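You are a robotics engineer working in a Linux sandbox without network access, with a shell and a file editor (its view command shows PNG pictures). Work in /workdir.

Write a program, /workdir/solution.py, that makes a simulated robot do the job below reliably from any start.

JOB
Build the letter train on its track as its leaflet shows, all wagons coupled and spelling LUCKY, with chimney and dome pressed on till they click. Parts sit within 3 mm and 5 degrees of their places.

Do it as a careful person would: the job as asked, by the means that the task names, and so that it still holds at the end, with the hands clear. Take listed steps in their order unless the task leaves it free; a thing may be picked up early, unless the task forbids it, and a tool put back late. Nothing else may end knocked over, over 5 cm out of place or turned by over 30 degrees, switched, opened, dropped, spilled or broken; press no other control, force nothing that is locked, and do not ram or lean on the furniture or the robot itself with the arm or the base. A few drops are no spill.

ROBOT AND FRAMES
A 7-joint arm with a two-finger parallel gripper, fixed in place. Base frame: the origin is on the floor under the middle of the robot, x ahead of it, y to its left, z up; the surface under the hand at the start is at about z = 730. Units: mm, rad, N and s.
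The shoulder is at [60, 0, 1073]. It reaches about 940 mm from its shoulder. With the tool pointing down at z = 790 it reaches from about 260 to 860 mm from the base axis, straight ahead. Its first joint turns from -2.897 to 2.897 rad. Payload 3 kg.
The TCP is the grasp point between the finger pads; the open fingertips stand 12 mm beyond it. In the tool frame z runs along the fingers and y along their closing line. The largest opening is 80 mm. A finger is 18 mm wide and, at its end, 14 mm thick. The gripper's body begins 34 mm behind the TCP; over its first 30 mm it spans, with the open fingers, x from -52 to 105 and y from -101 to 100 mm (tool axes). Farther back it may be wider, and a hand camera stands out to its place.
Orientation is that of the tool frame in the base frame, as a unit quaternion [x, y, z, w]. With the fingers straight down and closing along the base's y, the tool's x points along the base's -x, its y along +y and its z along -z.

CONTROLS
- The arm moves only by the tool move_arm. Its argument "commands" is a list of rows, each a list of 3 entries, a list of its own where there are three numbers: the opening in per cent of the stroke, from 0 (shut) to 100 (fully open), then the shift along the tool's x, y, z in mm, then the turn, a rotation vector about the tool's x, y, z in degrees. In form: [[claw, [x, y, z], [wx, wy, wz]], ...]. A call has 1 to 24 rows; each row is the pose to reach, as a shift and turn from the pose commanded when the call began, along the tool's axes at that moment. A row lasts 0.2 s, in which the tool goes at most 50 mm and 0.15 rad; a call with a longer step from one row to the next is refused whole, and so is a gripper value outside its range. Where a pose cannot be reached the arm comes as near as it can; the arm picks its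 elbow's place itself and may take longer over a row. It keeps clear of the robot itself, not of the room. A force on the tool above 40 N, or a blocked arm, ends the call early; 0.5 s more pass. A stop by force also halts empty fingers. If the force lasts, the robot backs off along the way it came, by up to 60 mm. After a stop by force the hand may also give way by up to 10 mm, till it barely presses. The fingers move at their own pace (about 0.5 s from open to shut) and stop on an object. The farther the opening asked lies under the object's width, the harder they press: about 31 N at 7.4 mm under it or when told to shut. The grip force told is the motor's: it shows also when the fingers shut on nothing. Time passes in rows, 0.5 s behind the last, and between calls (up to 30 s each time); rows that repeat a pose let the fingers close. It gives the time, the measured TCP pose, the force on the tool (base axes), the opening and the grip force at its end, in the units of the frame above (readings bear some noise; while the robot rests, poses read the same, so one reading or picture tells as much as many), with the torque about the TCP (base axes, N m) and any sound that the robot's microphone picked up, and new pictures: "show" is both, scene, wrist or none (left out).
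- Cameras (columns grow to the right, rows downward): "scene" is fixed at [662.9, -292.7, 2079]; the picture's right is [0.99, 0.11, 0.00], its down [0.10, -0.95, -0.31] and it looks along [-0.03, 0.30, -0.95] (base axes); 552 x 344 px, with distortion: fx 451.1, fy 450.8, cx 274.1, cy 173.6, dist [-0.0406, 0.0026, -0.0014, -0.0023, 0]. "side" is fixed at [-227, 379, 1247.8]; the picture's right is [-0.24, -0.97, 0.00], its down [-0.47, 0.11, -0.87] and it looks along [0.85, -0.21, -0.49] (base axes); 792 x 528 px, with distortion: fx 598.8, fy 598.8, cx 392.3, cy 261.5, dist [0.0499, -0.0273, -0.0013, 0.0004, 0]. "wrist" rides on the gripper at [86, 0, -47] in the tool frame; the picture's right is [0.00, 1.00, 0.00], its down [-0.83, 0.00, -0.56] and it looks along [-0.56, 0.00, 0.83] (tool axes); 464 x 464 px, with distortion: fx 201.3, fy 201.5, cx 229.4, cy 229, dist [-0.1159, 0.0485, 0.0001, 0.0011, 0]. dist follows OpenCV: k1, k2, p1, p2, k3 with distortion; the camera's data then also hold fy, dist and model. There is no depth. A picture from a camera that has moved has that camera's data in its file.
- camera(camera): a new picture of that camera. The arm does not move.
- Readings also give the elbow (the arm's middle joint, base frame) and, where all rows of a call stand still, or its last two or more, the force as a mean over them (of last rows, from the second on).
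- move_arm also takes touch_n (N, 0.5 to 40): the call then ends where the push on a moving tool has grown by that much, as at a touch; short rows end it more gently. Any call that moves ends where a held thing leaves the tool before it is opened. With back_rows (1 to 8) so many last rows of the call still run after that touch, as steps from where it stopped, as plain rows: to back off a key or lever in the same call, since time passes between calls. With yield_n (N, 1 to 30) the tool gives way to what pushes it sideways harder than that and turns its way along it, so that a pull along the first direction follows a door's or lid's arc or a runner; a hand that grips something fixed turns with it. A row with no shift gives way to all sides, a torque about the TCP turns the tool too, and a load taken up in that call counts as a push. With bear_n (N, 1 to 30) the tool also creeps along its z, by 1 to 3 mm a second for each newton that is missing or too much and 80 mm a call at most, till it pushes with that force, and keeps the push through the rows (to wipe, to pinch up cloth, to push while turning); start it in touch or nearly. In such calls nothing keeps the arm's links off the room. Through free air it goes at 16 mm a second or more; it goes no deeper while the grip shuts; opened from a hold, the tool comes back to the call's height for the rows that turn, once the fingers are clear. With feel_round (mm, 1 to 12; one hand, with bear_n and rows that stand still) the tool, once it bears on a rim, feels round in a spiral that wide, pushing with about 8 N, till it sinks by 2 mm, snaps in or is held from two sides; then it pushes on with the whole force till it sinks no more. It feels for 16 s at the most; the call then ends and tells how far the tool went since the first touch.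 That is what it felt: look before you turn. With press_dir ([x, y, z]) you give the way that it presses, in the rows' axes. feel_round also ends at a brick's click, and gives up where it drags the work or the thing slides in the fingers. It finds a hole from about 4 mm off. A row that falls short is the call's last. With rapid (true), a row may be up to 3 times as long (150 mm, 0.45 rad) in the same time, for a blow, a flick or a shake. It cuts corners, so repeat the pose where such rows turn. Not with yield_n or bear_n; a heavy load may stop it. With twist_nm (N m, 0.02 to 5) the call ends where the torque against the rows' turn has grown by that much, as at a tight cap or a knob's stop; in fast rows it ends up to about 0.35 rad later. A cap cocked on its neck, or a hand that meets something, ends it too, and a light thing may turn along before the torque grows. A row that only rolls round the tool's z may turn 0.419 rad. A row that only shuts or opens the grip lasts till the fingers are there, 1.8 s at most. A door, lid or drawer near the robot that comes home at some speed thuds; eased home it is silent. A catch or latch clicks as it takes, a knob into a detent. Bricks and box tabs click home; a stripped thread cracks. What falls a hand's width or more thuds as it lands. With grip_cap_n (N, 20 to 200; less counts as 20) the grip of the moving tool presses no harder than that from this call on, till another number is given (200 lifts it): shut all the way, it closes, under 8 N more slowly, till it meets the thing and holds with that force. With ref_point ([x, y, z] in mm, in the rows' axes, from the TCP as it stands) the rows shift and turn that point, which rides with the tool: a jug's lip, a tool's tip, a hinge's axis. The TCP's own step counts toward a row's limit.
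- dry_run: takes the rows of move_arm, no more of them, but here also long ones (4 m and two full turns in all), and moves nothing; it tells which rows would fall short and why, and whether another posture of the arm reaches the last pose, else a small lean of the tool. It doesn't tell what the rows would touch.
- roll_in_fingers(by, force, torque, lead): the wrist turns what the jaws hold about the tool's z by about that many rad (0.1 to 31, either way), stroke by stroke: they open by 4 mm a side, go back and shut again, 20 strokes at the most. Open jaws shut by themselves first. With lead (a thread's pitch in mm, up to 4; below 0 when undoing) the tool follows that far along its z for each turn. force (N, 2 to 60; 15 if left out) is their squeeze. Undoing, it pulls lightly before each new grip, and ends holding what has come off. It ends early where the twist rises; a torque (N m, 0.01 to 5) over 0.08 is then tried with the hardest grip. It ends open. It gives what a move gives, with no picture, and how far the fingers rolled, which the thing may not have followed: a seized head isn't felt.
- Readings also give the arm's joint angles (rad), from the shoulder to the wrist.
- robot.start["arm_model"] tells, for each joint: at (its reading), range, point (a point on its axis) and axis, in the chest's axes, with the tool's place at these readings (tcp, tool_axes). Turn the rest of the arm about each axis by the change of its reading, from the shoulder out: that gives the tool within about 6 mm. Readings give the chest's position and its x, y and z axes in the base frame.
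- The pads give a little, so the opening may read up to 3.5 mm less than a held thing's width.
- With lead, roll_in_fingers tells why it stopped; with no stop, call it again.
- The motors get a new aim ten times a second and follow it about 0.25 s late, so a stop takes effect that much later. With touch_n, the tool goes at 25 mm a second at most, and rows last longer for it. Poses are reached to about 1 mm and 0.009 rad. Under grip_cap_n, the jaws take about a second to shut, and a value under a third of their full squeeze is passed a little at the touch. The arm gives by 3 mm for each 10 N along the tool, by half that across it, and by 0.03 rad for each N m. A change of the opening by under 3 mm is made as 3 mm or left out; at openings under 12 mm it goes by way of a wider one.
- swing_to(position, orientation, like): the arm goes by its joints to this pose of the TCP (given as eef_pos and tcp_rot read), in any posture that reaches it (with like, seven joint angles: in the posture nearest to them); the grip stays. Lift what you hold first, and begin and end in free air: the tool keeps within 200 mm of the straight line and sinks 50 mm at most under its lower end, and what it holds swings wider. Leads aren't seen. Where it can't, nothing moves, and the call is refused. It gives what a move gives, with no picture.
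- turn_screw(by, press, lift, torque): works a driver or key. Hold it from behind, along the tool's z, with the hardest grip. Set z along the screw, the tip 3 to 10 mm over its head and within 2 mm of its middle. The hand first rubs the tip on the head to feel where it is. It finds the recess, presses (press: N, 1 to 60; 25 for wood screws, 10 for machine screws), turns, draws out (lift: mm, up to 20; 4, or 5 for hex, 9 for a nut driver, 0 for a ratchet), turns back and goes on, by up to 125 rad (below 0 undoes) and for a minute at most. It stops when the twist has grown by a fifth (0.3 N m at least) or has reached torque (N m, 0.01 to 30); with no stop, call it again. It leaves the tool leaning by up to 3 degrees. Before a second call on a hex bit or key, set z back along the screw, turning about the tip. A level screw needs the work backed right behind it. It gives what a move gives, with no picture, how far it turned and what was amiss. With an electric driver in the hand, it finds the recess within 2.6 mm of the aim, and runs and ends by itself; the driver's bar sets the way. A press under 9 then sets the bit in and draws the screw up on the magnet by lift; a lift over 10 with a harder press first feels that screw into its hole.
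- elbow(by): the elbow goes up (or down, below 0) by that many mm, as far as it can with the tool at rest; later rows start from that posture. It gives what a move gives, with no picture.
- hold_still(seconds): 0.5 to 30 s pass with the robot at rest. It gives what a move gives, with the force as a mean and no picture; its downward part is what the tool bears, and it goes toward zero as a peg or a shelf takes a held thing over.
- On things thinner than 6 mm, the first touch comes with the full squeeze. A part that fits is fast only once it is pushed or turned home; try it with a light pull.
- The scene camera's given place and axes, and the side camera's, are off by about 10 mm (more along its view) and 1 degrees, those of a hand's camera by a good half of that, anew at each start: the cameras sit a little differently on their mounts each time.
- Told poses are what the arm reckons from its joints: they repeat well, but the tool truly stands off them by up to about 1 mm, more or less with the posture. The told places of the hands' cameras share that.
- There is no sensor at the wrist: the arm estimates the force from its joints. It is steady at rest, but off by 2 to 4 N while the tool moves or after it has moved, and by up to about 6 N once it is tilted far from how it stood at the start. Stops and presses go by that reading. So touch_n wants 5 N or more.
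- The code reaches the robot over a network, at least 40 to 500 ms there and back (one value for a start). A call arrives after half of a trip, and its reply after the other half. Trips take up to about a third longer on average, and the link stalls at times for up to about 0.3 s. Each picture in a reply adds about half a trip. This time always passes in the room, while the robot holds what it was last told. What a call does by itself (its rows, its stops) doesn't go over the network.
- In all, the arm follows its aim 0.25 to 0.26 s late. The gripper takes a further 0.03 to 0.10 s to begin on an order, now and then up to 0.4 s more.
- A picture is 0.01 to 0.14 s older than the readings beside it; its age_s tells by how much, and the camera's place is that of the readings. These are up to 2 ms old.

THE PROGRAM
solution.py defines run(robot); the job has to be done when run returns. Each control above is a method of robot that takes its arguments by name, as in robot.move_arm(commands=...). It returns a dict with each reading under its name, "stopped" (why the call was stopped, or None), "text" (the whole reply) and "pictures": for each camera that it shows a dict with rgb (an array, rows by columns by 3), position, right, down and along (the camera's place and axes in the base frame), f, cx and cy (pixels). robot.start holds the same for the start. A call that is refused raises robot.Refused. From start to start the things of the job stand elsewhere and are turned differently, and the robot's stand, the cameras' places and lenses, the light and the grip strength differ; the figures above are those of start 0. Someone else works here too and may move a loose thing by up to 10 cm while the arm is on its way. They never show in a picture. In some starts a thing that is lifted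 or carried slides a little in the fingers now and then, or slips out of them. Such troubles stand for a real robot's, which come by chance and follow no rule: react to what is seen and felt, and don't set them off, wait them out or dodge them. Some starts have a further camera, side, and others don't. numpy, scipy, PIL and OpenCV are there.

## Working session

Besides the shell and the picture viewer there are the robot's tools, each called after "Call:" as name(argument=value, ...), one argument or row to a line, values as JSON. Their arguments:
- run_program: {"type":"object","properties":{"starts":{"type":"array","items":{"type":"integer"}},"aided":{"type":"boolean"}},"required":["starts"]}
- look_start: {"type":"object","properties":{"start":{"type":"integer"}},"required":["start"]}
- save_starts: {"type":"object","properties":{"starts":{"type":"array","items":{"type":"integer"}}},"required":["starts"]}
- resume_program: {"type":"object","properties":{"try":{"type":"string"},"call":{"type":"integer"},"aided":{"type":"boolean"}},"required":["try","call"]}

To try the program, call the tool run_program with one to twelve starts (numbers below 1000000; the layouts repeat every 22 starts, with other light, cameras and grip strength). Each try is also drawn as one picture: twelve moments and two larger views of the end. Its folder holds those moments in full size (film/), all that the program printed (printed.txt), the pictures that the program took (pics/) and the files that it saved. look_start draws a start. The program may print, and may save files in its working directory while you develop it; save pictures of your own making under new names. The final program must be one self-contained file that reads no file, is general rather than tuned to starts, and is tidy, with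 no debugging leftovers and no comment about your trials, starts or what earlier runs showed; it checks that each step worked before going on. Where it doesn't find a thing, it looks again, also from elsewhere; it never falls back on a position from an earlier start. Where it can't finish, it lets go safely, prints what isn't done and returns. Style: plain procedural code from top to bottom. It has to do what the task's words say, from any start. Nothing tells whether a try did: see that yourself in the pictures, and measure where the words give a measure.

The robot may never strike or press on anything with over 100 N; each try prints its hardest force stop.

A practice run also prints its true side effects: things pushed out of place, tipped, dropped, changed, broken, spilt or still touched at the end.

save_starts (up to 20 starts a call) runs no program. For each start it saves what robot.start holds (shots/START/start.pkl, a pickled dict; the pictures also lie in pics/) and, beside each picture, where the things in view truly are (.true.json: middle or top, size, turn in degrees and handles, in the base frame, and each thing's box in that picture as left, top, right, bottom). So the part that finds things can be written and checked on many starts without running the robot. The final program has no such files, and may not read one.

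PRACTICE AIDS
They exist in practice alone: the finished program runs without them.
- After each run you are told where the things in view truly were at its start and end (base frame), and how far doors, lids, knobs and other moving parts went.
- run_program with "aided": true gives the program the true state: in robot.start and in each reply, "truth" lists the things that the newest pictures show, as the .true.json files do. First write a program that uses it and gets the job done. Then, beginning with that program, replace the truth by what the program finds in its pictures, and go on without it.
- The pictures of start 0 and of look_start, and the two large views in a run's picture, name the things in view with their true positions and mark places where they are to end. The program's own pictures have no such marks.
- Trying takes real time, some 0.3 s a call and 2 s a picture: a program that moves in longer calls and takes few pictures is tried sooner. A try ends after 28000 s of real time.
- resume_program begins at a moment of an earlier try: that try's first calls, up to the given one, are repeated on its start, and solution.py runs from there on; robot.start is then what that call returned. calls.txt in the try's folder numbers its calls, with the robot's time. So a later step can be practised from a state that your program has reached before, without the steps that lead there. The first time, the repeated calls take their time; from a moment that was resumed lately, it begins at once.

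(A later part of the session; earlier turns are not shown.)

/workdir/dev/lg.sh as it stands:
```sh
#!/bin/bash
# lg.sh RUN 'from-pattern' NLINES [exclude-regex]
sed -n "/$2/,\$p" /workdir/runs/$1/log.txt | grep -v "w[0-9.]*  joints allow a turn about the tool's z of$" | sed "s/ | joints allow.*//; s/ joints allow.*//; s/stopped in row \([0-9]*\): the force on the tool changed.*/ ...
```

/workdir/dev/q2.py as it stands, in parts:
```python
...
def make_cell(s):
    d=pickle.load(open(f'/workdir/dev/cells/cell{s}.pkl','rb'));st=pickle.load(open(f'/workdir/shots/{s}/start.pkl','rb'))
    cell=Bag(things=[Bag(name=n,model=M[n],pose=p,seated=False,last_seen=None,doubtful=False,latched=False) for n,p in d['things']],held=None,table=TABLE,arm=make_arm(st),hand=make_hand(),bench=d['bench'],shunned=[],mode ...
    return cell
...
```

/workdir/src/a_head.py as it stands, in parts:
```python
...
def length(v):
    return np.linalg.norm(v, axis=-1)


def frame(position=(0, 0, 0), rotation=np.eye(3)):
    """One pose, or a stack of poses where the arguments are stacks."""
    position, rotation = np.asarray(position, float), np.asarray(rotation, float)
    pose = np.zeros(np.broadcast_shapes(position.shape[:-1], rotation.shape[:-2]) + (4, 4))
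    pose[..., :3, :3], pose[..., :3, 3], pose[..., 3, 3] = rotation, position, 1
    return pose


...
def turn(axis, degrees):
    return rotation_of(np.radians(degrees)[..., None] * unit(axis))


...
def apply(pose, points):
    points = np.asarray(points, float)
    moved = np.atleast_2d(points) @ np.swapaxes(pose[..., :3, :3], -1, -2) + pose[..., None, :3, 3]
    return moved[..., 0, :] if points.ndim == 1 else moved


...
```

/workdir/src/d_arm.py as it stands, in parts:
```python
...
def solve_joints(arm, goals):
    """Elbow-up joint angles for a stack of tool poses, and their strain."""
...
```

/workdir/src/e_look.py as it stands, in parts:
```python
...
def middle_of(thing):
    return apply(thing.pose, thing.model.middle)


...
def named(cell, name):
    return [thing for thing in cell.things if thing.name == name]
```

View /tmp/v.png

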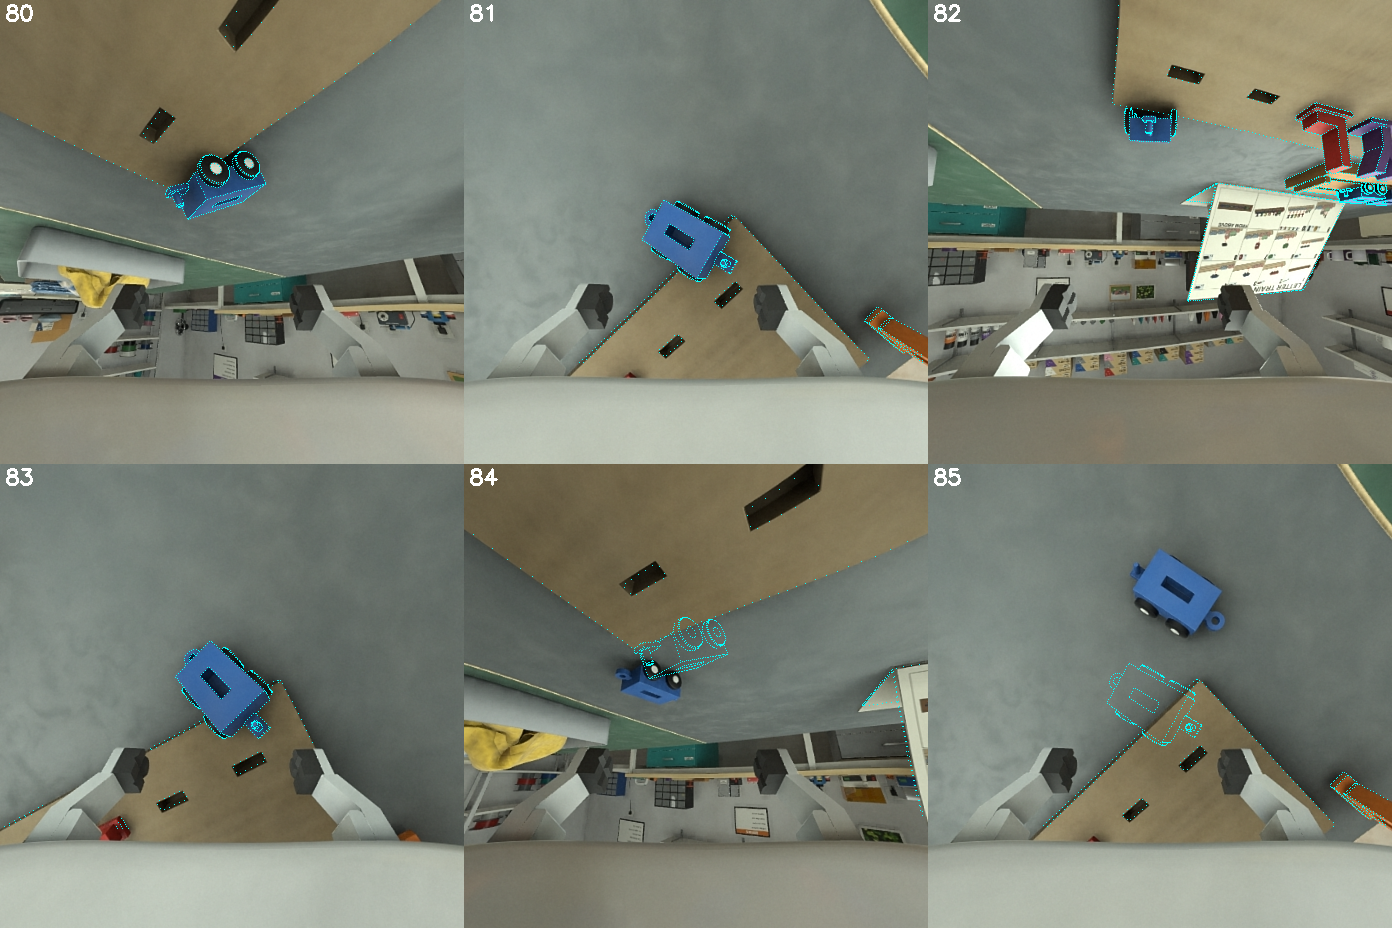

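```bash
cd /workdir && cat dev/q8.py; cat dev/common.py; cat dev/q2.py; cat dev/pv.py
```

```text
from q2 import *
cell=make_cell(11);part=named(cell,'wagon')[4];track=cell.things[0];track.pose=track.pose@frame(needed_shift(cell,track))
for p,seat in list_steps(cell):
    if p is part: break
    p.pose=seat.base.pose@seat.offset
maps=map_room(cell,[part]+named(cell,"C")+named(cell,"L"));g=grips_of(part.model)
for tw in range(-60,61,15):
    w=rate_picks(cell,part,g,maps,(tw,));ok=np.isfinite(w.costs)
    print(tw,ok.sum(),[(lean(w.tools[i]),g.poses[i,:3,1].round().tolist(),g.poses[i,:3,3].round().tolist(),round(w.costs[i]+g.costs[i],1)) for i in np.argsort(w.costs+g.costs)[:min(ok.sum(),2)]])
    middle=middle_of(part);pose=frame(middle,turn(Z,tw))@frame(-middle)@part.pose;T=pose@g.poses;ln=np.degrees(np.arccos(-T[:,2,2]));k=(ln<77)&(abs(T[:,2,1])<.75);T=T[k]
    ik=np.isfinite(solve_joints(cell.arm,T)[1]);r=hand_room(cell,maps.tight,T,g.openings[k]);print('    ik',ik.sum(),'best room',r[ik].max(initial=-99).round(1),'lean',ln[k][ik].min(initial=99).round())
import sys,pickle,glob,time,os,json
SRC='/workdir/src/'
for _f in sorted(glob.glob(SRC+'[a-z]*.py')): exec(compile(open(_f).read(),_f,'exec'),globals())
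sys.path.insert(0,'/workdir/dev');from mont import mont
np.set_printoptions(suppress=True,linewidth=200,precision=2)
NAMES={'display track':'track','engine chassis':'chassis','engine boiler':'boiler','engine cab':'cab','cab roof':'roof','train wagon':'wagon','red letter':'L','orange letter':'U','yellow letter':'C','green letter':'K','purple letter':'Y','engine chimney':'chimney'}
SURV={int(f.split('start')[1].split('/')[0]):f for f in sorted(glob.glob('/workdir/runs/00[78]_*/survey.pkl'))}
SURV=dict(sorted(SURV.items()))
M=make_models()
def load(s):
    d=pickle.load(open(SURV[s],'rb'));V=[]
    for x in d['views']:
        v=make_view(x['p']);v.tool=x['tool'];v.width=x['width'];V.append(v)
    return V,d['start']
def true_pose(t):
    m=M[NAMES[t['name']]];R=turn(Z,t['yaw']);return frame(np.array(t['centre'])-R@m.middle,R)
COL=np.array([(128,128,128),(40,90,130),(90,160,220),(255,255,150),(0,0,0),(0,0,255),(0,128,255),(0,230,255),(0,170,0),(255,80,0),(180,0,140),(255,255,255),(255,0,255)],np.uint8)
def canvas(lo,hi,n=900):
    im=np.full((n,n,3),255,np.uint8);lo=np.array(lo,float);hi=np.array(hi,float)
    f=lambda p:(((np.asarray(p)-lo)/(hi-lo)*(1,-1)+(0,1))*n).astype(int)
    for g in np.arange(-3,3,.5):
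        x,y=f((g,g));cv2.line(im,(int(x),0),(int(x),n),(220,220,220));cv2.line(im,(0,int(y)),(n,int(y)),(220,220,220));cv2.putText(im,str(g),(int(x),n-5),0,.4,(0,0,0));cv2.putText(im,str(g),(0,int(y)),0,.4,(0,0,0))
    def put(P,c):
        for p in f(P): cv2.circle(im,(int(p[0]),int(p[1])),1,[int(a) for a in c],-1)
    return im,put
def run_views(run,ns):
    run=run if os.path.isdir(run) else glob.glob(f'/workdir/runs/{run}')[0]
    fs=sorted([f for f in glob.glob(run+'/pics/*_wrist.png') if not os.path.basename(f).startswith('000_')],key=lambda f:int(os.path.basename(f).split('_')[0]))
    shots={s['n']:s for s in pickle.load(open(run+'/shots.pkl','rb'))};st=pickle.load(open(run+'/cell.pkl','rb'))
    s=shots[ns[-1]]
    cell=Bag(things=[Bag(name=a,model=M[a],pose=p,seated=False,doubtful=False,last_seen=None) for a,p in s['things'] if a],mount=s['mount'] if ns[-1]>20 else st['mount'],white=st['white'],bench=st['bench'],lens=st['lens'],held=None,table=TABLE,models=M,shunned=[],hand=make_hand())
    cell.arm=make_arm(pickle.load(open(f"/workdir/shots/{int(run.split('start')[1])%22}/start.pkl",'rb')))
    V=[]
    for n in ns:
        j=json.load(open(fs[n-1][:-3]+'json'));j['rgb']=cv2.imread(fs[n-1])[...,::-1].copy();v=make_view(j);v.raw=j['rgb'];v.width=shots[n]['width'];v.tool=shots[n]['tool'];V.append(prepare(cell,v))
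    return cell,V
def D(a,b):
    u=untwist(inverse(a)@b);return f'{u[:3].round(2)} {np.degrees(u[3:]).round(1)}'
def F(f): return 'None' if f is None else f'm{f.merit:.0f} p{f.paint:.2f} s{f.shown:.2f} e{f.edges:.2f}'
def resurvey(run,n=15):
    cell,V=run_views(run,list(range(1,n+1)))
    cell.things=[Bag(name=a,model=M[a],pose=None,seated=False,doubtful=False,last_seen=None) for a in ["track", "engine board", "letter board", "leaflet", "chassis", "cab", "L", "boiler", "K",*["wagon"] * 5, "Y", "C", "dome", "U", "roof", "chimney"]]
    cell.mount=np.eye(4);cell.mount=mount_from_pads(cell,V)
    ok=find_furniture(cell,[prepare(cell,v) for v in V]);refine_mount(cell,V,(5,4,3,3,2,2))
    return cell,[prepare(cell,v) for v in V],ok
from common import *
def make_cell(s):
    d=pickle.load(open(f'/workdir/dev/cells/cell{s}.pkl','rb'));st=pickle.load(open(f'/workdir/shots/{s}/start.pkl','rb'))
    cell=Bag(things=[Bag(name=n,model=M[n],pose=p,seated=False,last_seen=None,doubtful=False,latched=False) for n,p in d['things']],held=None,table=TABLE,arm=make_arm(st),hand=make_hand(),bench=d['bench'],shunned=[],models=M,clicked=False);note(cell,st)
    return cell
lean=lambda t:int(np.degrees(np.arccos(np.clip(-t[2,2],-1,1))))
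def sim(cell,part,seat,off=None):
    txt=part.name+':'
    for hop in range(6):
        if part.pose is None: return txt+'NOPOSE'
        maps=map_room(cell,[part]);p=plan_move(cell,part,seat,maps,off)
        if p is None and seat and hop<2:
            B=blockers(cell,part,seat);txt+='blocked{'+' '.join(sim(cell,b,None,middle_of(part)) for b in B)+'}'
            if B: continue
        if p is None: txt+='FAIL';break
        pl=choose_place(cell,part,p,p.grip,maps);new=pl.base.pose@pl.offset
        txt+=f"{'xyz'[np.abs(p.grip.poses[0,:3,1]).argmax()]}{lean(p.pick.tools)}{'t%d'%round(p.pick.twists) if p.pick.twists else ''}/{lean(new@p.grip.poses[0])}({p.cost:.0f})"
        part.pose=new if pl.asked is seat else poses_of([p.places[pl.asked.settles+(seat is not None)]])[0]
        if pl.asked is seat or seat is None: break
        txt+=f">[{'slot' if pl.entry else round(new[2,2],1)}]"
    return txt
if __name__=='__main__':
  only=[a for a in sys.argv[1:] if not a.isdigit()]
  for s in [int(a) for a in sys.argv[1:] if a.isdigit()]:
    cell=make_cell(s);t0=time.time();o=[]
    track=cell.things[0];sh=needed_shift(cell,track)
    if sh.any():
        o.append(f'shift{sh[:2]}')
        for p in in_the_way(cell,track,sh): o.append('aside '+sim(cell,p,None))
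        track.pose=track.pose@frame(sh)
    for part,seat in list_steps(cell):
        target=Bag(**vars(seat));target.offset=seat.offset@frame(Z*3.5*part.model.round)
        if not only or part.name in only:
            if part.name=='wagon': take_easiest(cell,part,seat)
            txt=sim(cell,part,target)
            if '>' in txt or 'FAIL' in txt or 'NOPOSE' in txt or 't' in txt.split(':')[1] or part.model.round: o.append(txt)
        part.pose=seat.base.pose@seat.offset;part.seated=True
    print(s,round(time.time()-t0),'s',' '.join(o),flush=True)
# usage: pv.py RUNDIR n1 n2 ... [-o overlay] [-z zoom crop] [-l labels] [-t NAME crop round that thing] -> /tmp/v.png
from common import *
rd=sys.argv[1]; ns=[int(a) for a in sys.argv[2:] if a.isdigit()]
rd=rd if os.path.isdir(rd) else glob.glob(f'/workdir/runs/{rd}')[0]
ims=[];A=sys.argv
for n in ns:
    cell,(v,)=run_views(rd,[n]);k=3 if '-z' in A or '-t' in A else 1
    im=cv2.resize(v.raw[...,::-1],None,fx=k,fy=k,interpolation=cv2.INTER_CUBIC)
    if '-o' in A:
        T=placed(cell)
        for t in T:
            idx,_=visible_edges(v,t.model,t.pose,[o for o in T if o is not t])
            for p in project(v,apply(inverse(v.pose)@t.pose,t.model.edges.points[idx])): cv2.circle(im,tuple(((p+.5)*k-.5).round().astype(int).tolist()),0 if k==1 else 1,(255,255,0),-1)
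    lab=cv2.resize(COL[v.labels],None,fx=k,fy=k,interpolation=cv2.INTER_NEAREST)
    for x in [im]+[lab]*('-l' in A):
        if '-t' in A:
            t=named(cell,A[A.index('-t')+1])[0];c=project(v,apply(inverse(v.pose),middle_of(t)));a,b=np.clip(c-70,0,324).astype(int)*3;x=x[b:b+420,a:a+420]
        elif k==3: x=x[165*3:375*3,125*3:335*3]
        x=x.copy();cv2.putText(x,str(n),(5,20),0,.7,(255,255,255),2);ims.append(x)
c=min(len(ims),2 if '-z' in A or ('-l' in A and '-t' not in A) else 3)
while len(ims)%c: ims.append(ims[0]*0)
cv2.imwrite('/tmp/v.png',np.vstack([np.hstack(ims[i:i+c]) for i in range(0,len(ims),c)]))
```

```bash
cd /workdir && cat > dev/q9.py <<'E'
from q2 import *
cell=make_cell(11);part=named(cell,'wagon')[4]
print(part.pose.round(2)); m=middle_of(part); sh=cell.arm.shoulder
print('radial',np.degrees(np.arctan2(*(m-sh)[1::-1])),'front dir',np.degrees(np.arctan2(-part.pose[1,0],-part.pose[0,0])))
for nm,p in dict(pin=(37,0,18),tongue=(40,0,10.6),rl=(28,18,27),rr=(28,-18,27),wl=(25,22,11),wr=(25,-22,11)).items():
    q=apply(part.pose,p);print(nm,q.round(),length((q-sh)[:2]).round(),length(q-sh).round())
for b in cell.things[:3]: print(b.name,b.pose[:3,3].round(),np.degrees(np.arctan2(b.pose[1,0],b.pose[0,0])).round())
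# reach map: max horizontal TCP radius at z=770 by lean and azimuth offset, camera up/down
for ln in (20,30,40,45,50,60,70):
    row=[]
    for az in (0,15,30,45,60,75):
        best=0
        for spin in (0,180):
            R=turn(Z,az)@turn(Y,180-ln)@turn(Z,spin)
            r=np.arange(780,930,2.);T=frame(np.c_[sh[0]+r,0*r,0*r+770],R)
            ok=np.isfinite(solve_joints(cell.arm,T)[1]);row.append(int(r[ok].max(initial=0)))
    print(ln,row)
E
cd dev && python q9.py; python q8.py
```

```text
[[ -0.4    0.87   0.28 943.89]
 [ -0.76  -0.48   0.43 113.95]
 [  0.51  -0.05   0.86 739.85]
 [  0.     0.     0.     1.  ]]
radial 7.738889380324083 front dir 62.547379927878644
pin [934.  93. 774.] 879.0 929.0
tongue [931.  88. 769.] 875.0 927.0
rl [956.  95. 776.] 901.0 949.0
rr [925. 113. 778.] 872.0 920.0
wl [956.  89. 761.] 901.0 953.0
wr [918. 110. 763.] 865.0 919.0
track [726. 428. 730.] -42.0
engine board [455. 462. 729.] -45.0
letter board [764. 148. 730.] -45.0
20 [856, 856, 854, 854, 848, 0, 838, 0, 826, 826, 810, 810]
30 [876, 876, 874, 0, 866, 796, 854, 852, 834, 834, 812, 812]
40 [888, 888, 886, 824, 878, 868, 862, 862, 840, 840, 812, 812]
45 [890, 890, 888, 858, 880, 880, 866, 866, 842, 842, 810, 810]
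50 [892, 892, 888, 880, 882, 882, 868, 868, 842, 842, 808, 808]
60 [884, 884, 880, 880, 884, 884, 870, 870, 842, 842, 802, 802]
70 [864, 864, 880, 880, 884, 884, 870, 870, 838, 838, 794, 794]
-60 19 [(29, [0.0, 1.0, 0.0], [28.0, 0.0, 16.0], np.float64(16.1)), (44, [0.0, 1.0, 0.0], [20.0, 0.0, 19.0], np.float64(16.4))]
    ik 170 best room 16.0 lean 29.0
-45 2 [(29, [0.0, 1.0, 0.0], [28.0, 0.0, 16.0], np.float64(14.9)), (29, [0.0, 1.0, 0.0], [33.0, 0.0, 19.0], np.float64(16.4))]
    ik 145 best room 11.4 lean 29.0
-30 2 [(44, [0.0, 1.0, 0.0], [29.0, 0.0, 18.0], np.float64(14.3)), (44, [0.0, 1.0, 0.0], [43.0, 0.0, 19.0], np.float64(16.3))]
    ik 176 best room 15.1 lean 29.0
-15 1 [(44, [0.0, 1.0, 0.0], [43.0, 0.0, 19.0], np.float64(15.0))]
    ik 15 best room 15.1 lean 44.0
0 0 []
    ik 0 best room -99.0 lean 99.0
15 0 []
    ik 81 best room -19.5 lean 62.0
30 0 []
    ik 124 best room -3.9 lean 50.0
45 0 []
    ik 64 best room -1.7 lean 40.0
60 0 []
    ik 177 best room -9.2 lean 40.0
```

```bash
cd /workdir && dev/lg.sh 022_start27 '== chimney' 60; ls runs/022_start27 runs/022_start27/film; sed -n '378,386p' runs/022_start27/calls.txt
```

```text
== chimney #353 t796 real 1014
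  examine chimney #353
    travel True [0.8 0.1] q [ 1.4   0.3   0.    2.57  0.04  0.31 -2.82] now [ 0.33  0.55  0.92  2.5  -0.96  0.52 -2.12]
    refit chimney pic115x3 m112 p0.93 s0.95 e0.77 [-0.33  0.28 -0.43] [ 0.1 -0.2  3.2]
   -> True [136.4 436.7 744.5] up [ 0. -0. -1.] [-0.33  0.28 -0.43] [ 0.1 -0.2  3.2]
  plan chimney cost 15.6 y[0. 1. 0.] z[-0.5   0.    0.87] at[3.4 0.  2.6] w14.8 o24 tw0 lean 29 q[ 1.44  0.45  0.    2.4   2.51  0.26 -2.8 ]
  pick #359
    travel True [0.6 0.2] q [ 1.44  0.45  0.    2.4   2.51  0.26 -2.8 ] now [ 0.66  0.58  0.58  2.79  0.   -0.58 -0.65]
    refit chimney pic116x1 m115 p0.95 s0.96 e0.76 [-0.5   0.32  0.88] [-0.1  0.   0. ]
    #364 t832 move_arm z783.1 F[-1.7 -1.6 -0.8] w23.8  out of reach, approached as far as the arm can: row 5 (row 5: joint 6 at its end (1 i
    settle 2 [ 0.33 -1.21  3.08] 0.25
    #365 t834 move_arm z779.2 F[-1.6 -1.  -0.9] w23.8  out of reach, approached as far as the arm can: row 3 (row 3: joint 6 at its end (1 i
   -> False width 23.8 for 14.8
  examine chimney #366
    refit chimney pic119x3 m109 p0.93 s0.95 e0.75 [ 0.6  -0.51 -0.62] [ 0. -0.  2.]
   -> True [136.5 436.5 744.2] up [-0.  0. -1.] [ 0.61 -0.51 -0.62] [  0.   -0.  -89.6]
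  plan chimney cost 15.6 y[0. 1. 0.] z[-0.26  0.    0.97] at[0.8 0.  7.5] w14.8 o26 tw0 lean 15 q[ 1.41  0.48 -0.    2.36 -0.11  0.56 -3.27]
  pick #374
    refit chimney pic120x1 m65 p0.06 s0.96 e1.03 [0.07 0.1  0.  ] [ 0.1  0.1 -0.1]
    settle 1 [ 0.43 -0.32 -0.53] 0.15
    #379 t880 move_arm z751.5 F[ 0.3 -0.3  0. ] w26.3  
   -> True width 15.1 for 14.8
    refit chimney pic121x1 m83 p0.95 s0.67 e0.92 [-0.15  0.51 -0.56] [ 0.2 -0.1 -0. ]
    refit chimney pic121x1 m84 p0.96 s0.67 e0.92 [-0.11  0.52 -0.6 ] [ 0.3 -0.1 -0.3]
  in hand True [ 0.31 -0.47  0.5 ] [-0.2  0.1  0.1]
  place engine board [-149.  -79.   37.] up[ 0.9 -0.  -0.4] lean 53 q[ 2.22  0.64 -0.02  2.12 -0.94  1.12 -0.39]
  lower #382
    #383 t886 move_arm z790.3 F[ 0.8 -1.  -0.9] w0.0 stopped in row 4: the held thing left the tool; the commande heard: thud
    LOSE chimney
    travel False [210.4  93.5] q [ 2.22  0.64 -0.02  2.12 -0.94  1.12 -0.39] now [ 1.04  0.43  0.44  2.34 -0.48  0.77 -2.7 ]
   -> False empty
  look_for #383
    #384 t888 move_arm z790.4 F[ 0.8  0.2 -0.1] w79.9  heard: thud
    #390 t901 swing_to z990.3 F[ 0.2 -1.1 -0.3] w79.9  
    search chimney None 
    #394 t910 swing_to z990.1 F[-1.1  0.   0.1] w79.9  
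    search chimney None 
    search chimney None 
    search chimney None 
    search chimney m-66 p-0.36 s0.68 e0.13 (array([198., 493., 743.]), array([-0.01, -1.  , -0.04]))
    travel True [0.4 0.4] q [ 1.92  0.71  0.    1.43  0.01  1.03 -2.8 ] now [ 1.28  0.96  0.93  1.39 -0.77  1.21 -2.41]
    search chimney None 
    search chimney m-2 p-0.33 s0.52 e0.49 (array([463., 838., 770.]), array([-0.76,  0.17, -0.62]))
    search chimney m-5 p-1.00 s0.08 e0.35 (array([-26., 711., 767.]), array([ 0.05, -0.  ,  1.  ]))
    search chimney None 
    travel True [0.6 0.2] q [ 2.07  0.89  0.    1.12  0.03  1.15 -2.14] now [ 1.57  1.1   0.91  1.09 -0.79  1.3  -1.82]
    search chimney m-6 p0.26 s0.73 e0.23 (array([-150.,  585.,  741.]), array([ 0.17, -0.97,  0.16]))
    travel True [0.6 0.3] q [ 0.73  1.05  0.02  0.96  0.58  0.81 -1.18] now [ 0.3   1.23  0.85  0.98 -0.44  0.77 -0.78]
    search chimney m-4 p0.35 s0.65 e0.26 (array([865., 580., 751.]), array([-0.58, -0.71, -0.39]))
    search chimney m14 p1.00 s0.00 e0.45 (array([612., 678., 745.]), array([-0.93,  0.21,  0.31]))
    examine chimney #464
      travel True [0.2 0.1] q [ 0.9   1.17 -0.    0.95 -0.03  0.81 -3.01] now [ 0.53  1.32  0.75  0.9  -0.9   0.96 -2.73]
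      travel True [0.5 0.3] q [ 0.71  1.12  0.03  0.96  0.99  0.9  -1.7 ] now [ 0.23  1.39  1.02  1.01 -0.22  0.72 -1.26]
     -> True [622.  688.9 743.3] up [-0.05  0.12 -0.99] [-16.63   3.93   2.98] [96.6 53.2 61.6]
   -> True
  examine chimney #472
    travel True [0.5 0.4] q [ 0.89  1.19 -0.    0.95 -0.1   0.51 -2.96] now [ 0.59  1.3   0.59  0.89 -0.9   0.65 -2.67]
    travel True [0.2 0.4] q [ 0.8   1.16  0.02  0.93  0.59  0.7  -1.16] now [ 0.45  1.27  0.67  0.96 -0.25  0.65 -0.82]
    refit chimney pic163x3 m2 p0.52 s0.06 e0.36 [-0.93 -0.77  1.03] [-3.7 -0.2  1.6]
    LOSE chimney
runs/022_start27:
calls.txt
cell.pkl
film
film.png
log.txt
pics
printed.txt
shots.pkl
solution.py

runs/022_start27/film:
00_0s.png
01_49s.png
02_131s.png
03_219s.png
04_352s.png
05_554s.png
06_896s.png
07_1106s.png
08_1368s.png
09_1690s.png
10_2084s.png
11_2544s.png
378 880.5 s move_arm
379 881.7 s move_arm
380 883.7 s move_arm
381 883.9 s camera
382 886.2 s move_arm
383 887.6 s move_arm
384 889.5 s move_arm
385 889.8 s camera
386 894.0 s move_arm
```

```bash
cd /workdir && python dev/pv.py runs/022_start27 119 120 121 122 123 124; cat runs/022_start27/printed.txt | head
```

```text
Not done: L, K, Y, C, dome, U, chimney
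```

View /tmp/v.png

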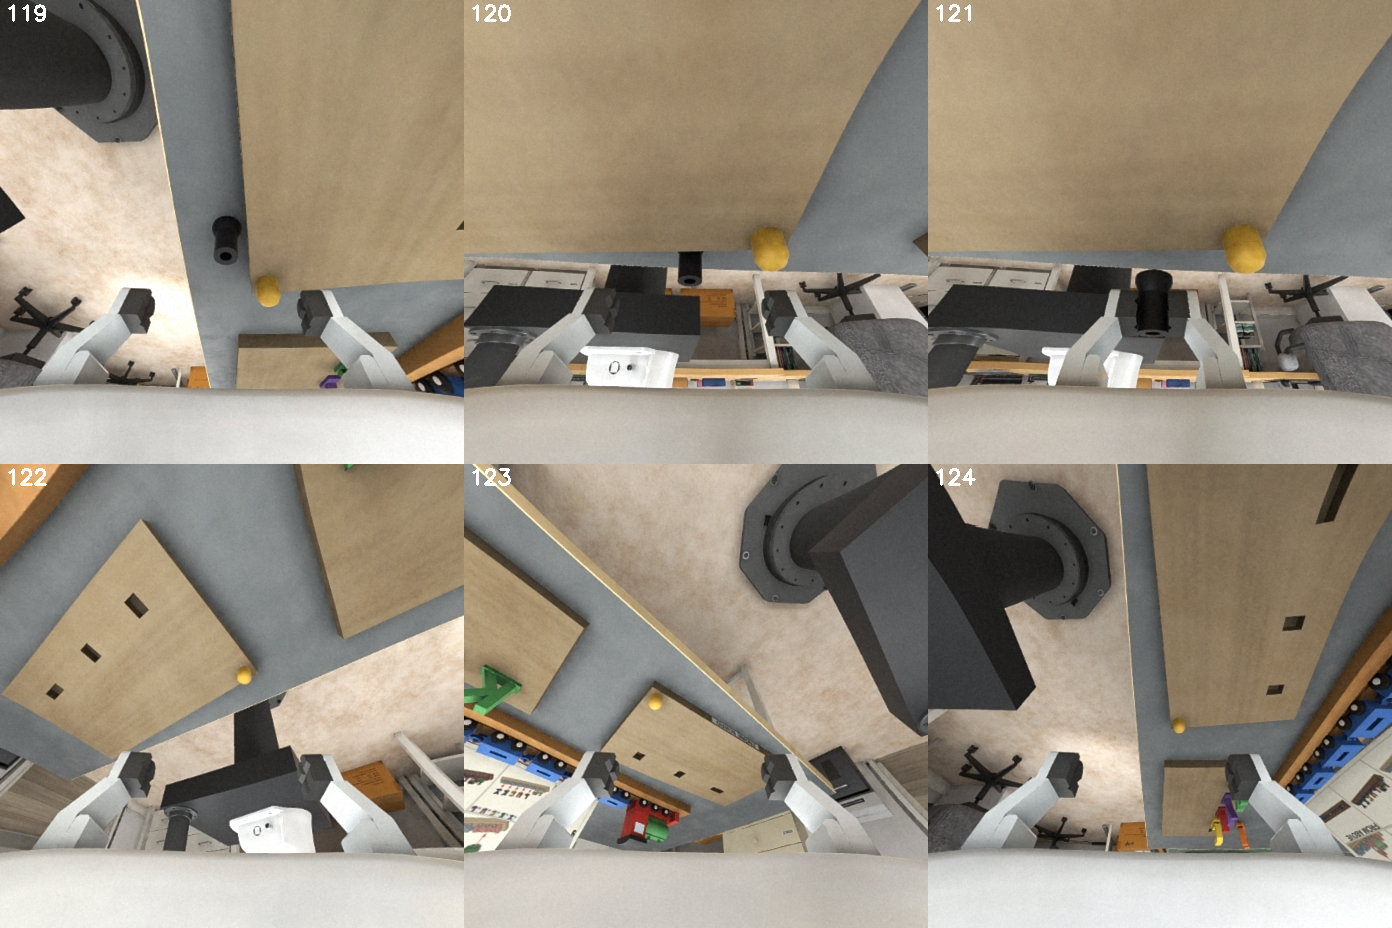

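View /workdir/runs/022_start27/film/06_896s.png

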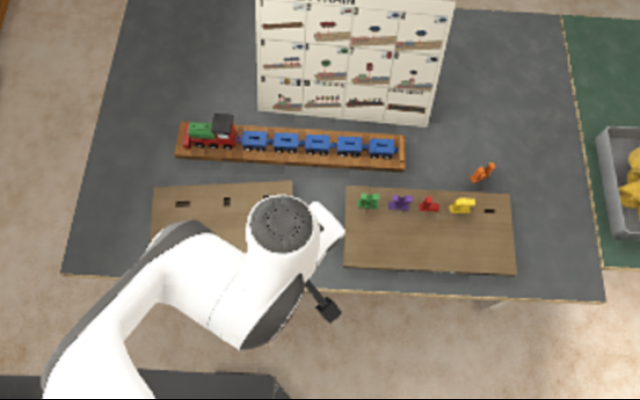

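```bash
cd /workdir && dev/lg.sh 022_start30 '== chimney' 150 'refit\|travel True' | awk '/== dome/{exit}1'
```

```text
== chimney #356 t807 real 1135
  examine chimney #356
   -> True [132.9 456.7 755.6] up [0.36 0.92 0.14] [-2.92  0.6  -0.24] [-1.9 -2.3  7.6]
  plan chimney cost 7.4 y[0. 1. 0.] z[ 0.71  0.   -0.71] at[-9.2  0.  13.8] w14.8 o27 tw0 lean 36 q[1.35 0.44 0.05 2.41 2.17 0.42 0.38] plac
  pick #362
    settle 2 [-0.35  0.09 -0.06] 0.25
    #367 t833 move_arm z764.7 F[-0.4  1.1 -1.6] w27.3  
   -> True width 14.0 for 14.8
  in hand True [ 0.32 -0.62  0.56] [ 0.1 -0.1  0.1]
  place boiler [-18.   0.  41.] up[ 0. -0.  1.] lean 45 q[ 1.    1.07  0.03  1.14  1.    0.85 -1.83]
  lower #370
    in hand True [0.11 0.63 0.2 ] [-0.1 -0.2 -0.1]
    settle 3 [ 0.11 -0.23  0.25] 0.23
    #377 t853 move_arm z830.0 F[ 0.8  0.2 -0.8] w13.9  
   -> True [-0.01 -0.1  -0.26] [-0.   0.  -0.1]
  let_go #377
  examine chimney #379
   -> True [405.4 738.7 829.4] up [0. 0. 1.] [-0.49 -0.21 -1.7 ] [ 0.4  0.4 -4.9]
  press_home #387
    settle 3 [ 0.15 -0.18 -0.63] 0.35
    #393 t884 move_arm z858.1 F[-0.3  0.  -0.2] w0.0 TOUCH
    #395 t886 move_arm z857.2 F[-0.4  0.3  6. ] w0.0  
    #396 t887 move_arm z856.7 F[-0.7 -0.5  8.8] w0.0  
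    #397 t888 move_arm z856.1 F[-0.5 -1.2 11.3] w0.0  
    #398 t889 move_arm z856.0 F[-0.2 -0.8 15.1] w0.0  
    #399 t890 move_arm z855.9 F[-0.8 -0.1 18.9] w0.0  
    #400 t891 move_arm z855.9 F[-0.6 -1.2 21.8] w0.0  
    #401 t892 move_arm z855.8 F[-1.2 -0.6 24.2] w0.0  
    #402 t892 move_arm z855.9 F[-1.2 -0.1 28.1] w0.0  
    #403 t894 move_arm z855.8 F[-1.2 -0.4 30.9] w0.0  
    #404 t894 move_arm z855.7 F[-0.7  0.4 34.4] w0.0  
  examine chimney #406
   -> True [405.5 739.  829.4] up [-0. -0.  1.] [ 0.23 -0.35 -0.  ] [-0.2  0.1  2.3]
  press_home #414
    settle 5 [ 0.08  0.76 -0.25] 0.32
    #422 t927 move_arm z858.1 F[0.2 1.7 0.1] w0.0 TOUCH
    #424 t929 move_arm z857.2 F[0.  0.2 6.1] w0.0  
    #425 t930 move_arm z856.5 F[-0.6 -1.   9.8] w0.0  
    #426 t930 move_arm z856.2 F[-0.3 -0.9 12.7] w0.0  
    #427 t932 move_arm z856.1 F[-0.4 -1.4 15.4] w0.0  
    #428 t933 move_arm z856.0 F[-1.1 -1.1 18.2] w0.0  
    #429 t934 move_arm z855.8 F[-0.8 -1.3 22.3] w0.0  
    #430 t935 move_arm z855.7 F[-0.7 -1.  24.7] w0.0  
    #431 t936 move_arm z855.6 F[-1.5 -0.6 28.3] w0.0  
    #432 t937 move_arm z855.5 F[-1.  -1.8 32.3] w0.0  
    #433 t938 move_arm z855.4 F[-0.9 -0.8 35.1] w0.0  
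  examine chimney #435
   -> True [405.9 739.6 829.4] up [ 0. -0.  1.] [ 0.35 -0.64  0.04] [-0.  -0.2 -0.1]
  press_home #443
    settle 1 [-0.13 -0.08 -0.1 ] 0.4
    #447 t965 move_arm z857.9 F[-0.5  1.   1. ] w0.0 TOUCH
    #450 t968 move_arm z856.5 F[-1.  -1.7  8.5] w0.0  
    #451 t969 move_arm z856.0 F[-1.1 -2.4 10.2] w0.0  
    #452 t970 move_arm z855.9 F[-1.7 -1.3 13.7] w0.0  
    #453 t971 move_arm z855.7 F[-1.6 -1.2 16.3] w0.0  
    #454 t972 move_arm z855.6 F[-1.7 -2.3 19.5] w0.0  
    #455 t973 move_arm z855.4 F[-1.9 -0.5 23.4] w0.0  
    #456 t974 move_arm z855.4 F[-1.3 -1.6 26.3] w0.0  
    #457 t975 move_arm z855.2 F[-0.9 -1.6 29.8] w0.0  
    #458 t976 move_arm z855.1 F[-0.7 -0.4 32.3] w0.0  
    #459 t977 move_arm z855.0 F[-0.8 -0.4 35. ] w0.0  
  examine chimney #461
   -> True [405.8 739.9 829.3] up [-0. -0.  1.] [ 0.24  0.03 -0.11] [0.1 0.1 0.2]
  plan chimney cost 3.3 y[0. 1. 0.] z[-0.26  0.   -0.97] at[-1.2  0.  13.8] w14.8 o30 tw0 lean 15 q[ 1.15  1.07 -0.    1.09 -0.12  0.73 -2.7
  pick #470
    settle 3 [-0.36 -0.16  0.29] 0.16
    #477 t1022 move_arm z829.1 F[-0.4  1.1 -0.3] w29.3  
   -> True width 14.8 for 14.8
  in hand True [ 0.03 -0.46  0.05] [-0.2 -0.1 -0.1]
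  place boiler [-18.  -0.  41.] up[-0.  0.  1.] lean 15 q[ 1.14  1.06 -0.    1.11 -0.05  0.71 -2.96]
  lower #480
    in hand True [0.03 0.04 0.07] [-0.1 -0.1  0. ]
    settle 3 [0.21 0.05 0.24] 0.47
    #486 t1035 move_arm z829.1 F[ 0.   1.  -0.7] w14.8  
   -> True [-0.41  0.09 -0.75] [-0.1 -0.1  0.1]
  let_go #486
  examine chimney #488
   -> True [406.  739.7 829.2] up [-0. -0.  1.] [ 0.55 -0.07 -0.85] [0.3 0.  0.9]
  press_home #495
    settle 1 [ 0.26 -0.07  0.  ] 0.19
    #499 t1058 move_arm z858.0 F[-0.4  1.  -0.3] w0.0 TOUCH
    #502 t1061 move_arm z856.7 F[-1.2 -2.1  7.3] w0.0  
    #503 t1062 move_arm z856.3 F[-0.9 -2.3 10.8] w0.0  
    #504 t1063 move_arm z856.2 F[-1.4 -2.  14.6] w0.0  
    #505 t1064 move_arm z855.9 F[-0.9 -1.7 16.7] w0.0  
    #506 t1065 move_arm z855.8 F[-0.9 -1.  20.4] w0.0  
    #507 t1066 move_arm z855.7 F[-0.5 -1.4 23.3] w0.0  
    #508 t1067 move_arm z855.6 F[-0.1 -0.9 25.5] w0.0  
    #509 t1068 move_arm z855.3 F[-0.8 -1.2 29.6] w0.0  
    #510 t1069 move_arm z855.1 F[-1.1 -1.  31.9] w0.0  
    #511 t1070 move_arm z855.1 F[-0.8 -0.1 34.3] w0.0  
  examine chimney #513
   -> True [406.2 739.8 829.4] up [-0. -0.  1.] [-0.18  0.05  0.12] [ 0.   0.1 -1. ]
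  press_home #520
    settle 1 [ 0.34 -0.09  0.38] 0.51
    #524 t1096 move_arm z858.0 F[-0.6  0.5  1.5] w0.0 TOUCH
    #526 t1098 move_arm z857.4 F[-1.3 -0.4  7.4] w0.0  
    #527 t1099 move_arm z856.9 F[-1.3 -1.1  9.9] w0.0  
    #528 t1100 move_arm z856.4 F[-0.9 -2.  12.8] w0.0  
    #529 t1101 move_arm z856.2 F[-0.9 -1.9 15.5] w0.0  
    #530 t1102 move_arm z856.1 F[-0.5 -1.6 18. ] w0.0  
    #531 t1103 move_arm z856.0 F[-0.6 -2.4 20.5] w0.0  
    #532 t1104 move_arm z855.8 F[-0.4 -1.9 24.9] w0.0  
    #533 t1105 move_arm z855.7 F[-0.7 -2.6 27.7] w0.0  
    #534 t1106 move_arm z855.2 F[-0.6 -1.7 31.3] w0.0  
    #535 t1107 move_arm z855.1 F[-0.6 -2.2 33.5] w0.0  
    #536 t1108 move_arm z855.0 F[ 0.1 -2.  37.5] w0.0  
    #537 t1110 move_arm z857.6 F[-2.2  0.6  0.1] w0.0 stopped in row 4: the force on the tool passed its limit at  stops so far: 1, the hard
    #538 t1111 move_arm z879.3 F[-0.3 -0.2 -0.8] w0.0  stops so far: 1, the hardest at 40 N
  examine chimney #538
    #539 t1112 move_arm z879.6 F[-0.4  0.  -0.8] w79.7  stops so far: 1, the hardest at 40 N
    #540 t1115 move_arm z904.4 F[-1.4  0.3  0. ] w79.7  stops so far: 1, the hardest at 40 N
    #542 t1122 move_arm z875.1 F[-0.9  0.7 -0.2] w79.7  stops so far: 1, the hardest at 40 N
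    #544 t1128 move_arm z873.9 F[ 0.1  0.3 -2.3] w79.7  stops so far: 1, the hardest at 40 N
    #545 t1131 move_arm z879.4 F[-0.6  0.  -0.7] w79.7  stops so far: 1, the hardest at 40 N
   -> True [405.8 740.1 829.2] up [-0.  0.  1.] [-0.04 -0.48 -0.19] [ 0.1 -0.1  1.3]
  press_home #546
    #547 t1134 move_arm z881.0 F[-1.   1.9 -0.9] w79.7  stops so far: 1, the hardest at 40 N
    #548 t1135 move_arm z880.8 F[-1.   1.9 -1. ] w0.0  stops so far: 1, the hardest at 40 N
    #549 t1137 move_arm z863.9 F[0.4 0.2 0.6] w0.0  stops so far: 1, the hardest at 40 N
    settle 1 [ 0.26 -0.01  0.19] 0.26
    #550 t1139 move_arm z858.1 F[-0.6 -0.4  1.9] w0.0 TOUCH
    #551 t1140 move_arm z857.3 F[-0.5 -0.9  4.9] w0.0  stops so far: 1, the hardest at 40 N
    #552 t1141 move_arm z857.1 F[-0.9 -1.4  7.9] w0.0  stops so far: 1, the hardest at 40 N
    #553 t1142 move_arm z856.5 F[-1.  -3.5 10.2] w0.0  stops so far: 1, the hardest at 40 N
    #554 t1143 move_arm z855.9 F[ 0.  -3.5 11.9] w0.0  stops so far: 1, the hardest at 40 N
    #555 t1144 move_arm z855.8 F[-0.6 -3.8 14.4] w0.0  stops so far: 1, the hardest at 40 N
    #556 t1145 move_arm z855.8 F[-0.4 -3.1 17.1] w0.0  stops so far: 1, the hardest at 40 N
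    #557 t1146 move_arm z855.9 F[ 0.2 -2.1 20. ] w0.0  stops so far: 1, the hardest at 40 N
    #558 t1146 move_arm z855.7 F[ 0.3 -2.  23.9] w0.0  stops so far: 1, the hardest at 40 N
    #559 t1148 move_arm z855.6 F[ 0.3 -2.4 26.9] w0.0  stops so far: 1, the hardest at 40 N
    #560 t1148 move_arm z855.5 F[ 0.2 -3.1 31.4] w0.0  stops so far: 1, the hardest at 40 N
    #561 t1150 move_arm z855.3 F[-0.4 -2.3 33.7] w0.0  stops so far: 1, the hardest at 40 N
    #562 t1150 move_arm z855.2 F[ 0.4 -2.3 36.3] w0.0  stops so far: 1, the hardest at 40 N
    #563 t1152 move_arm z856.6 F[ 0.6 -1.1  4.6] w0.0  stops so far: 1, the hardest at 40 N
    #564 t1154 move_arm z876.8 F[ 1.3  1.2 -1.9] w0.0  stops so far: 1, the hardest at 40 N
  examine chimney #564
    #565 t1155 move_arm z876.7 F[ 0.3  1.1 -2.4] w79.9  stops so far: 1, the hardest at 40 N
    #566 t1158 move_arm z904.8 F[ 0.   1.6 -1.2] w79.9  stops so far: 1, the hardest at 40 N
    #568 t1163 move_arm z875.0 F[ 0.7  1.3 -0.8] w79.9  stops so far: 1, the hardest at 40 N
    #570 t1168 move_arm z879.4 F[ 0.1  2.2 -1. ] w79.9  stops so far: 1, the hardest at 40 N
   -> True [405.7 740.  829.3] up [-0.  0.  1.] [ 0.1  -0.01  0.12] [-0.   0.2  4.3]
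  plan chimney cost 3.3 y[0. 1. 0.] z[-0.26  0.   -0.97] at[-1.2  0.  13.8] w14.8 o30 tw0 lean 15 q[ 1.14  1.06 -0.    1.11 -0.03  0.7  -3.0
  pick #571
    #572 t1175 move_arm z868.9 F[-0.6  1.8 -1.3] w79.9  stops so far: 1, the hardest at 40 N
    #574 t1177 move_arm z869.5 F[ 0.7  0.5 -1.9] w30.2  stops so far: 1, the hardest at 40 N
    settle 1 [ 0.25 -0.23 -0.17] 0.18
    #575 t1180 move_arm z829.3 F[-1.8  2.1 -1. ] w30.2  stops so far: 1, the hardest at 40 N
    #576 t1181 move_arm z829.1 F[-1.8  1.9 -1. ] w15.0  stops so far: 1, the hardest at 40 N
    #577 t1183 move_arm z854.1 F[ 0.3  3.2 -2.7] w15.0  stops so far: 1, the hardest at 40 N
```

```bash
cd /workdir && for d in runs/022_* runs/014_* runs/009_*; do echo $d $(grep -B1 'snap\|click' $d/log.txt | grep -o 'F\[[^]]*\]\|snap[a-z ]*\|click[a-z ]*' | tr '\n' ' '); done; grep -n -B12 -A3 'snap' runs/022_start30/log.txt | sed 's/joints allow.*of//; s/stops so far.*N//' | cut -c1-150
```

```text
runs/022_start24 F[-0.2 0. 13.4] F[ 0.2 -0.2 16.6] snap F[-0.5 -0.4 16.7] F[-0.5 -1. 19.3] snap
runs/022_start27
runs/022_start30 F[-0.5 -0.8 12.5] F[-0.5 -0.7 15. ] snap F[-0.3 0.1 7.7] F[-0.7 -0.8 11.4] snap
runs/022_start33
runs/022_start35 F[-0.9 0.2 16.1] F[-0.7 -0.3 19. ] snap F[-2. -0.6 16.7] F[-1.5 -0.3 19.3] snap
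runs/022_start40 F[-1.5 0.7 18.7] F[-1.1 0.2 21.7] snap F[-2.3 -1.6 19.9] F[-3. -1.4 23.7] snap
runs/022_start42 F[-2. -0.7 13.7] F[-2.5 -0.7 19.2] snap F[-1.5 -0.5 14.6] F[-0.3 -1.4 17.1] snap
runs/022_start43 F[-1.2 0.3 14.5] F[-1.6 -1. 19.1] snap F[-0.8 -0.4 12.7] F[-2.3 -1.2 18.2] snap
runs/014_start0 F[-1.2 -1.1 20.7] F[-1.6 -0.9 22.7] snap F[-1.3 -1.1 9.1] F[ 0.6 -1. 12.1] snap
runs/014_start14
runs/014_start15 F[-0.7 -0.3 16. ] F[ 0.4 -0.5 21.4] snap F[ 1.2 -0.7 14. ] F[ 0.3 -2.5 18.7] snap
runs/014_start4 F[-1.2 0.6 14.3] F[-0.8 -0.6 19.9] snap F[-0.9 0.1 12.7] F[ 0.3 -0.3 17. ] snap
runs/014_start6 F[-2.1 0.8 15.8] F[-0.6 2.2 17.4] snap F[ 0. -0.8 20.2] F[-2.4 -1.1 23.5] snap
runs/014_start9 F[-1. -0.4 12.7] F[-0.2 -0.7 15.5] snap F[-0.7 -1.1 11.6] F[-1.8 -2.2 15.8] snap
runs/009_start0
runs/009_start1
733-   -> True [406.1 740.6 829.3] up [-0.  0.  1.] [-0.13 -1.26  0.12] [0.1 0.1 5.1]
734-  refit boiler pic176x3 m102 p0.92 s0.10 e0.63 [ 0.22  0.03 -0.01] [ 0.  -0.2 -0.1]
735-  press_home #749
736-    #750 t1477 move_arm z881.2 F[-0.2 -0.2 -1. ] w79.8  
737-    #751 t1478 move_arm z881.0 F[-0.3 -0.1 -1.1] w0.0  
738-    #752 t1480 move_arm z863.2 F[0.  1.6 0.5] w0.0  
739-    settle 1 [-0.17 -0.01 -0.45] 0.29
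740-    #753 t1482 move_arm z857.7 F[0.4 1.7 1. ] w0.0 stopped in row 6: the force on the tool changed by as much a 
741-    #754 t1483 move_arm z857.5 F[0.  0.9 4.2] w0.0  
742-    #755 t1484 move_arm z857.6 F[-0.3  0.7  7. ] w0.0  
743-    #756 t1485 move_arm z856.9 F[0.1 0.  9.1] w0.0  
744-    #757 t1486 move_arm z856.1 F[-0.5 -0.8 12.5] w0.0  
745:    #758 t1487 move_arm z855.7 F[-0.5 -0.7 15. ] w0.0  heard: snap | 
746-    #759 t1489 move_arm z870.0 F[-0.6  1.6 -0.7] w0.0  
747-    #760 t1490 move_arm z880.2 F[-1.   1.9 -0.1] w0.0  
748-  examine chimney #760
--
804-  refit boiler pic188x3 m74 p0.95 s0.04 e0.61 [ 0.03  0.19 -0.08] [-0.2 -0.2 -0.6]
805-  press_home #799
806-    #800 t1574 move_arm z869.2 F[-0.2  2.9 -0.8] w79.9  
807-    #801 t1576 move_arm z869.3 F[-0.3  2.9 -0.8] w0.0  
808-    #802 t1577 move_arm z851.7 F[-1.   2.8 -2. ] w0.0  
809-    #803 t1579 move_arm z852.4 F[-0.7  1.2 -1.1] w0.0  
810-    #804 t1581 move_arm z852.0 F[-0.1  1.1 -1.3] w0.0  
811-    settle 3 [ 0.1   0.04 -0.03] 0.32
812-    #805 t1583 move_arm z846.1 F[-1.4  0.9 -0.5] w0.0 stopped in row 6: the force on the tool changed by as much a 
813-    #806 t1584 move_arm z846.0 F[-1.2  0.9  2.7] w0.0  
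814-    #807 t1585 move_arm z845.9 F[-1.3  1.5  5.4] w0.0  
815-    #808 t1586 move_arm z845.6 F[-0.3  0.1  7.7] w0.0  
816:    #809 t1587 move_arm z844.8 F[-0.7 -0.8 11.4] w0.0  heard: snap | 
817-    #810 t1588 move_arm z859.7 F[ 0.5  2.5 -1.9] w0.0  
818-    #811 t1590 move_arm z869.5 F[ 1.2  1.7 -1.4] w0.0  
819-  examine dome #811
```

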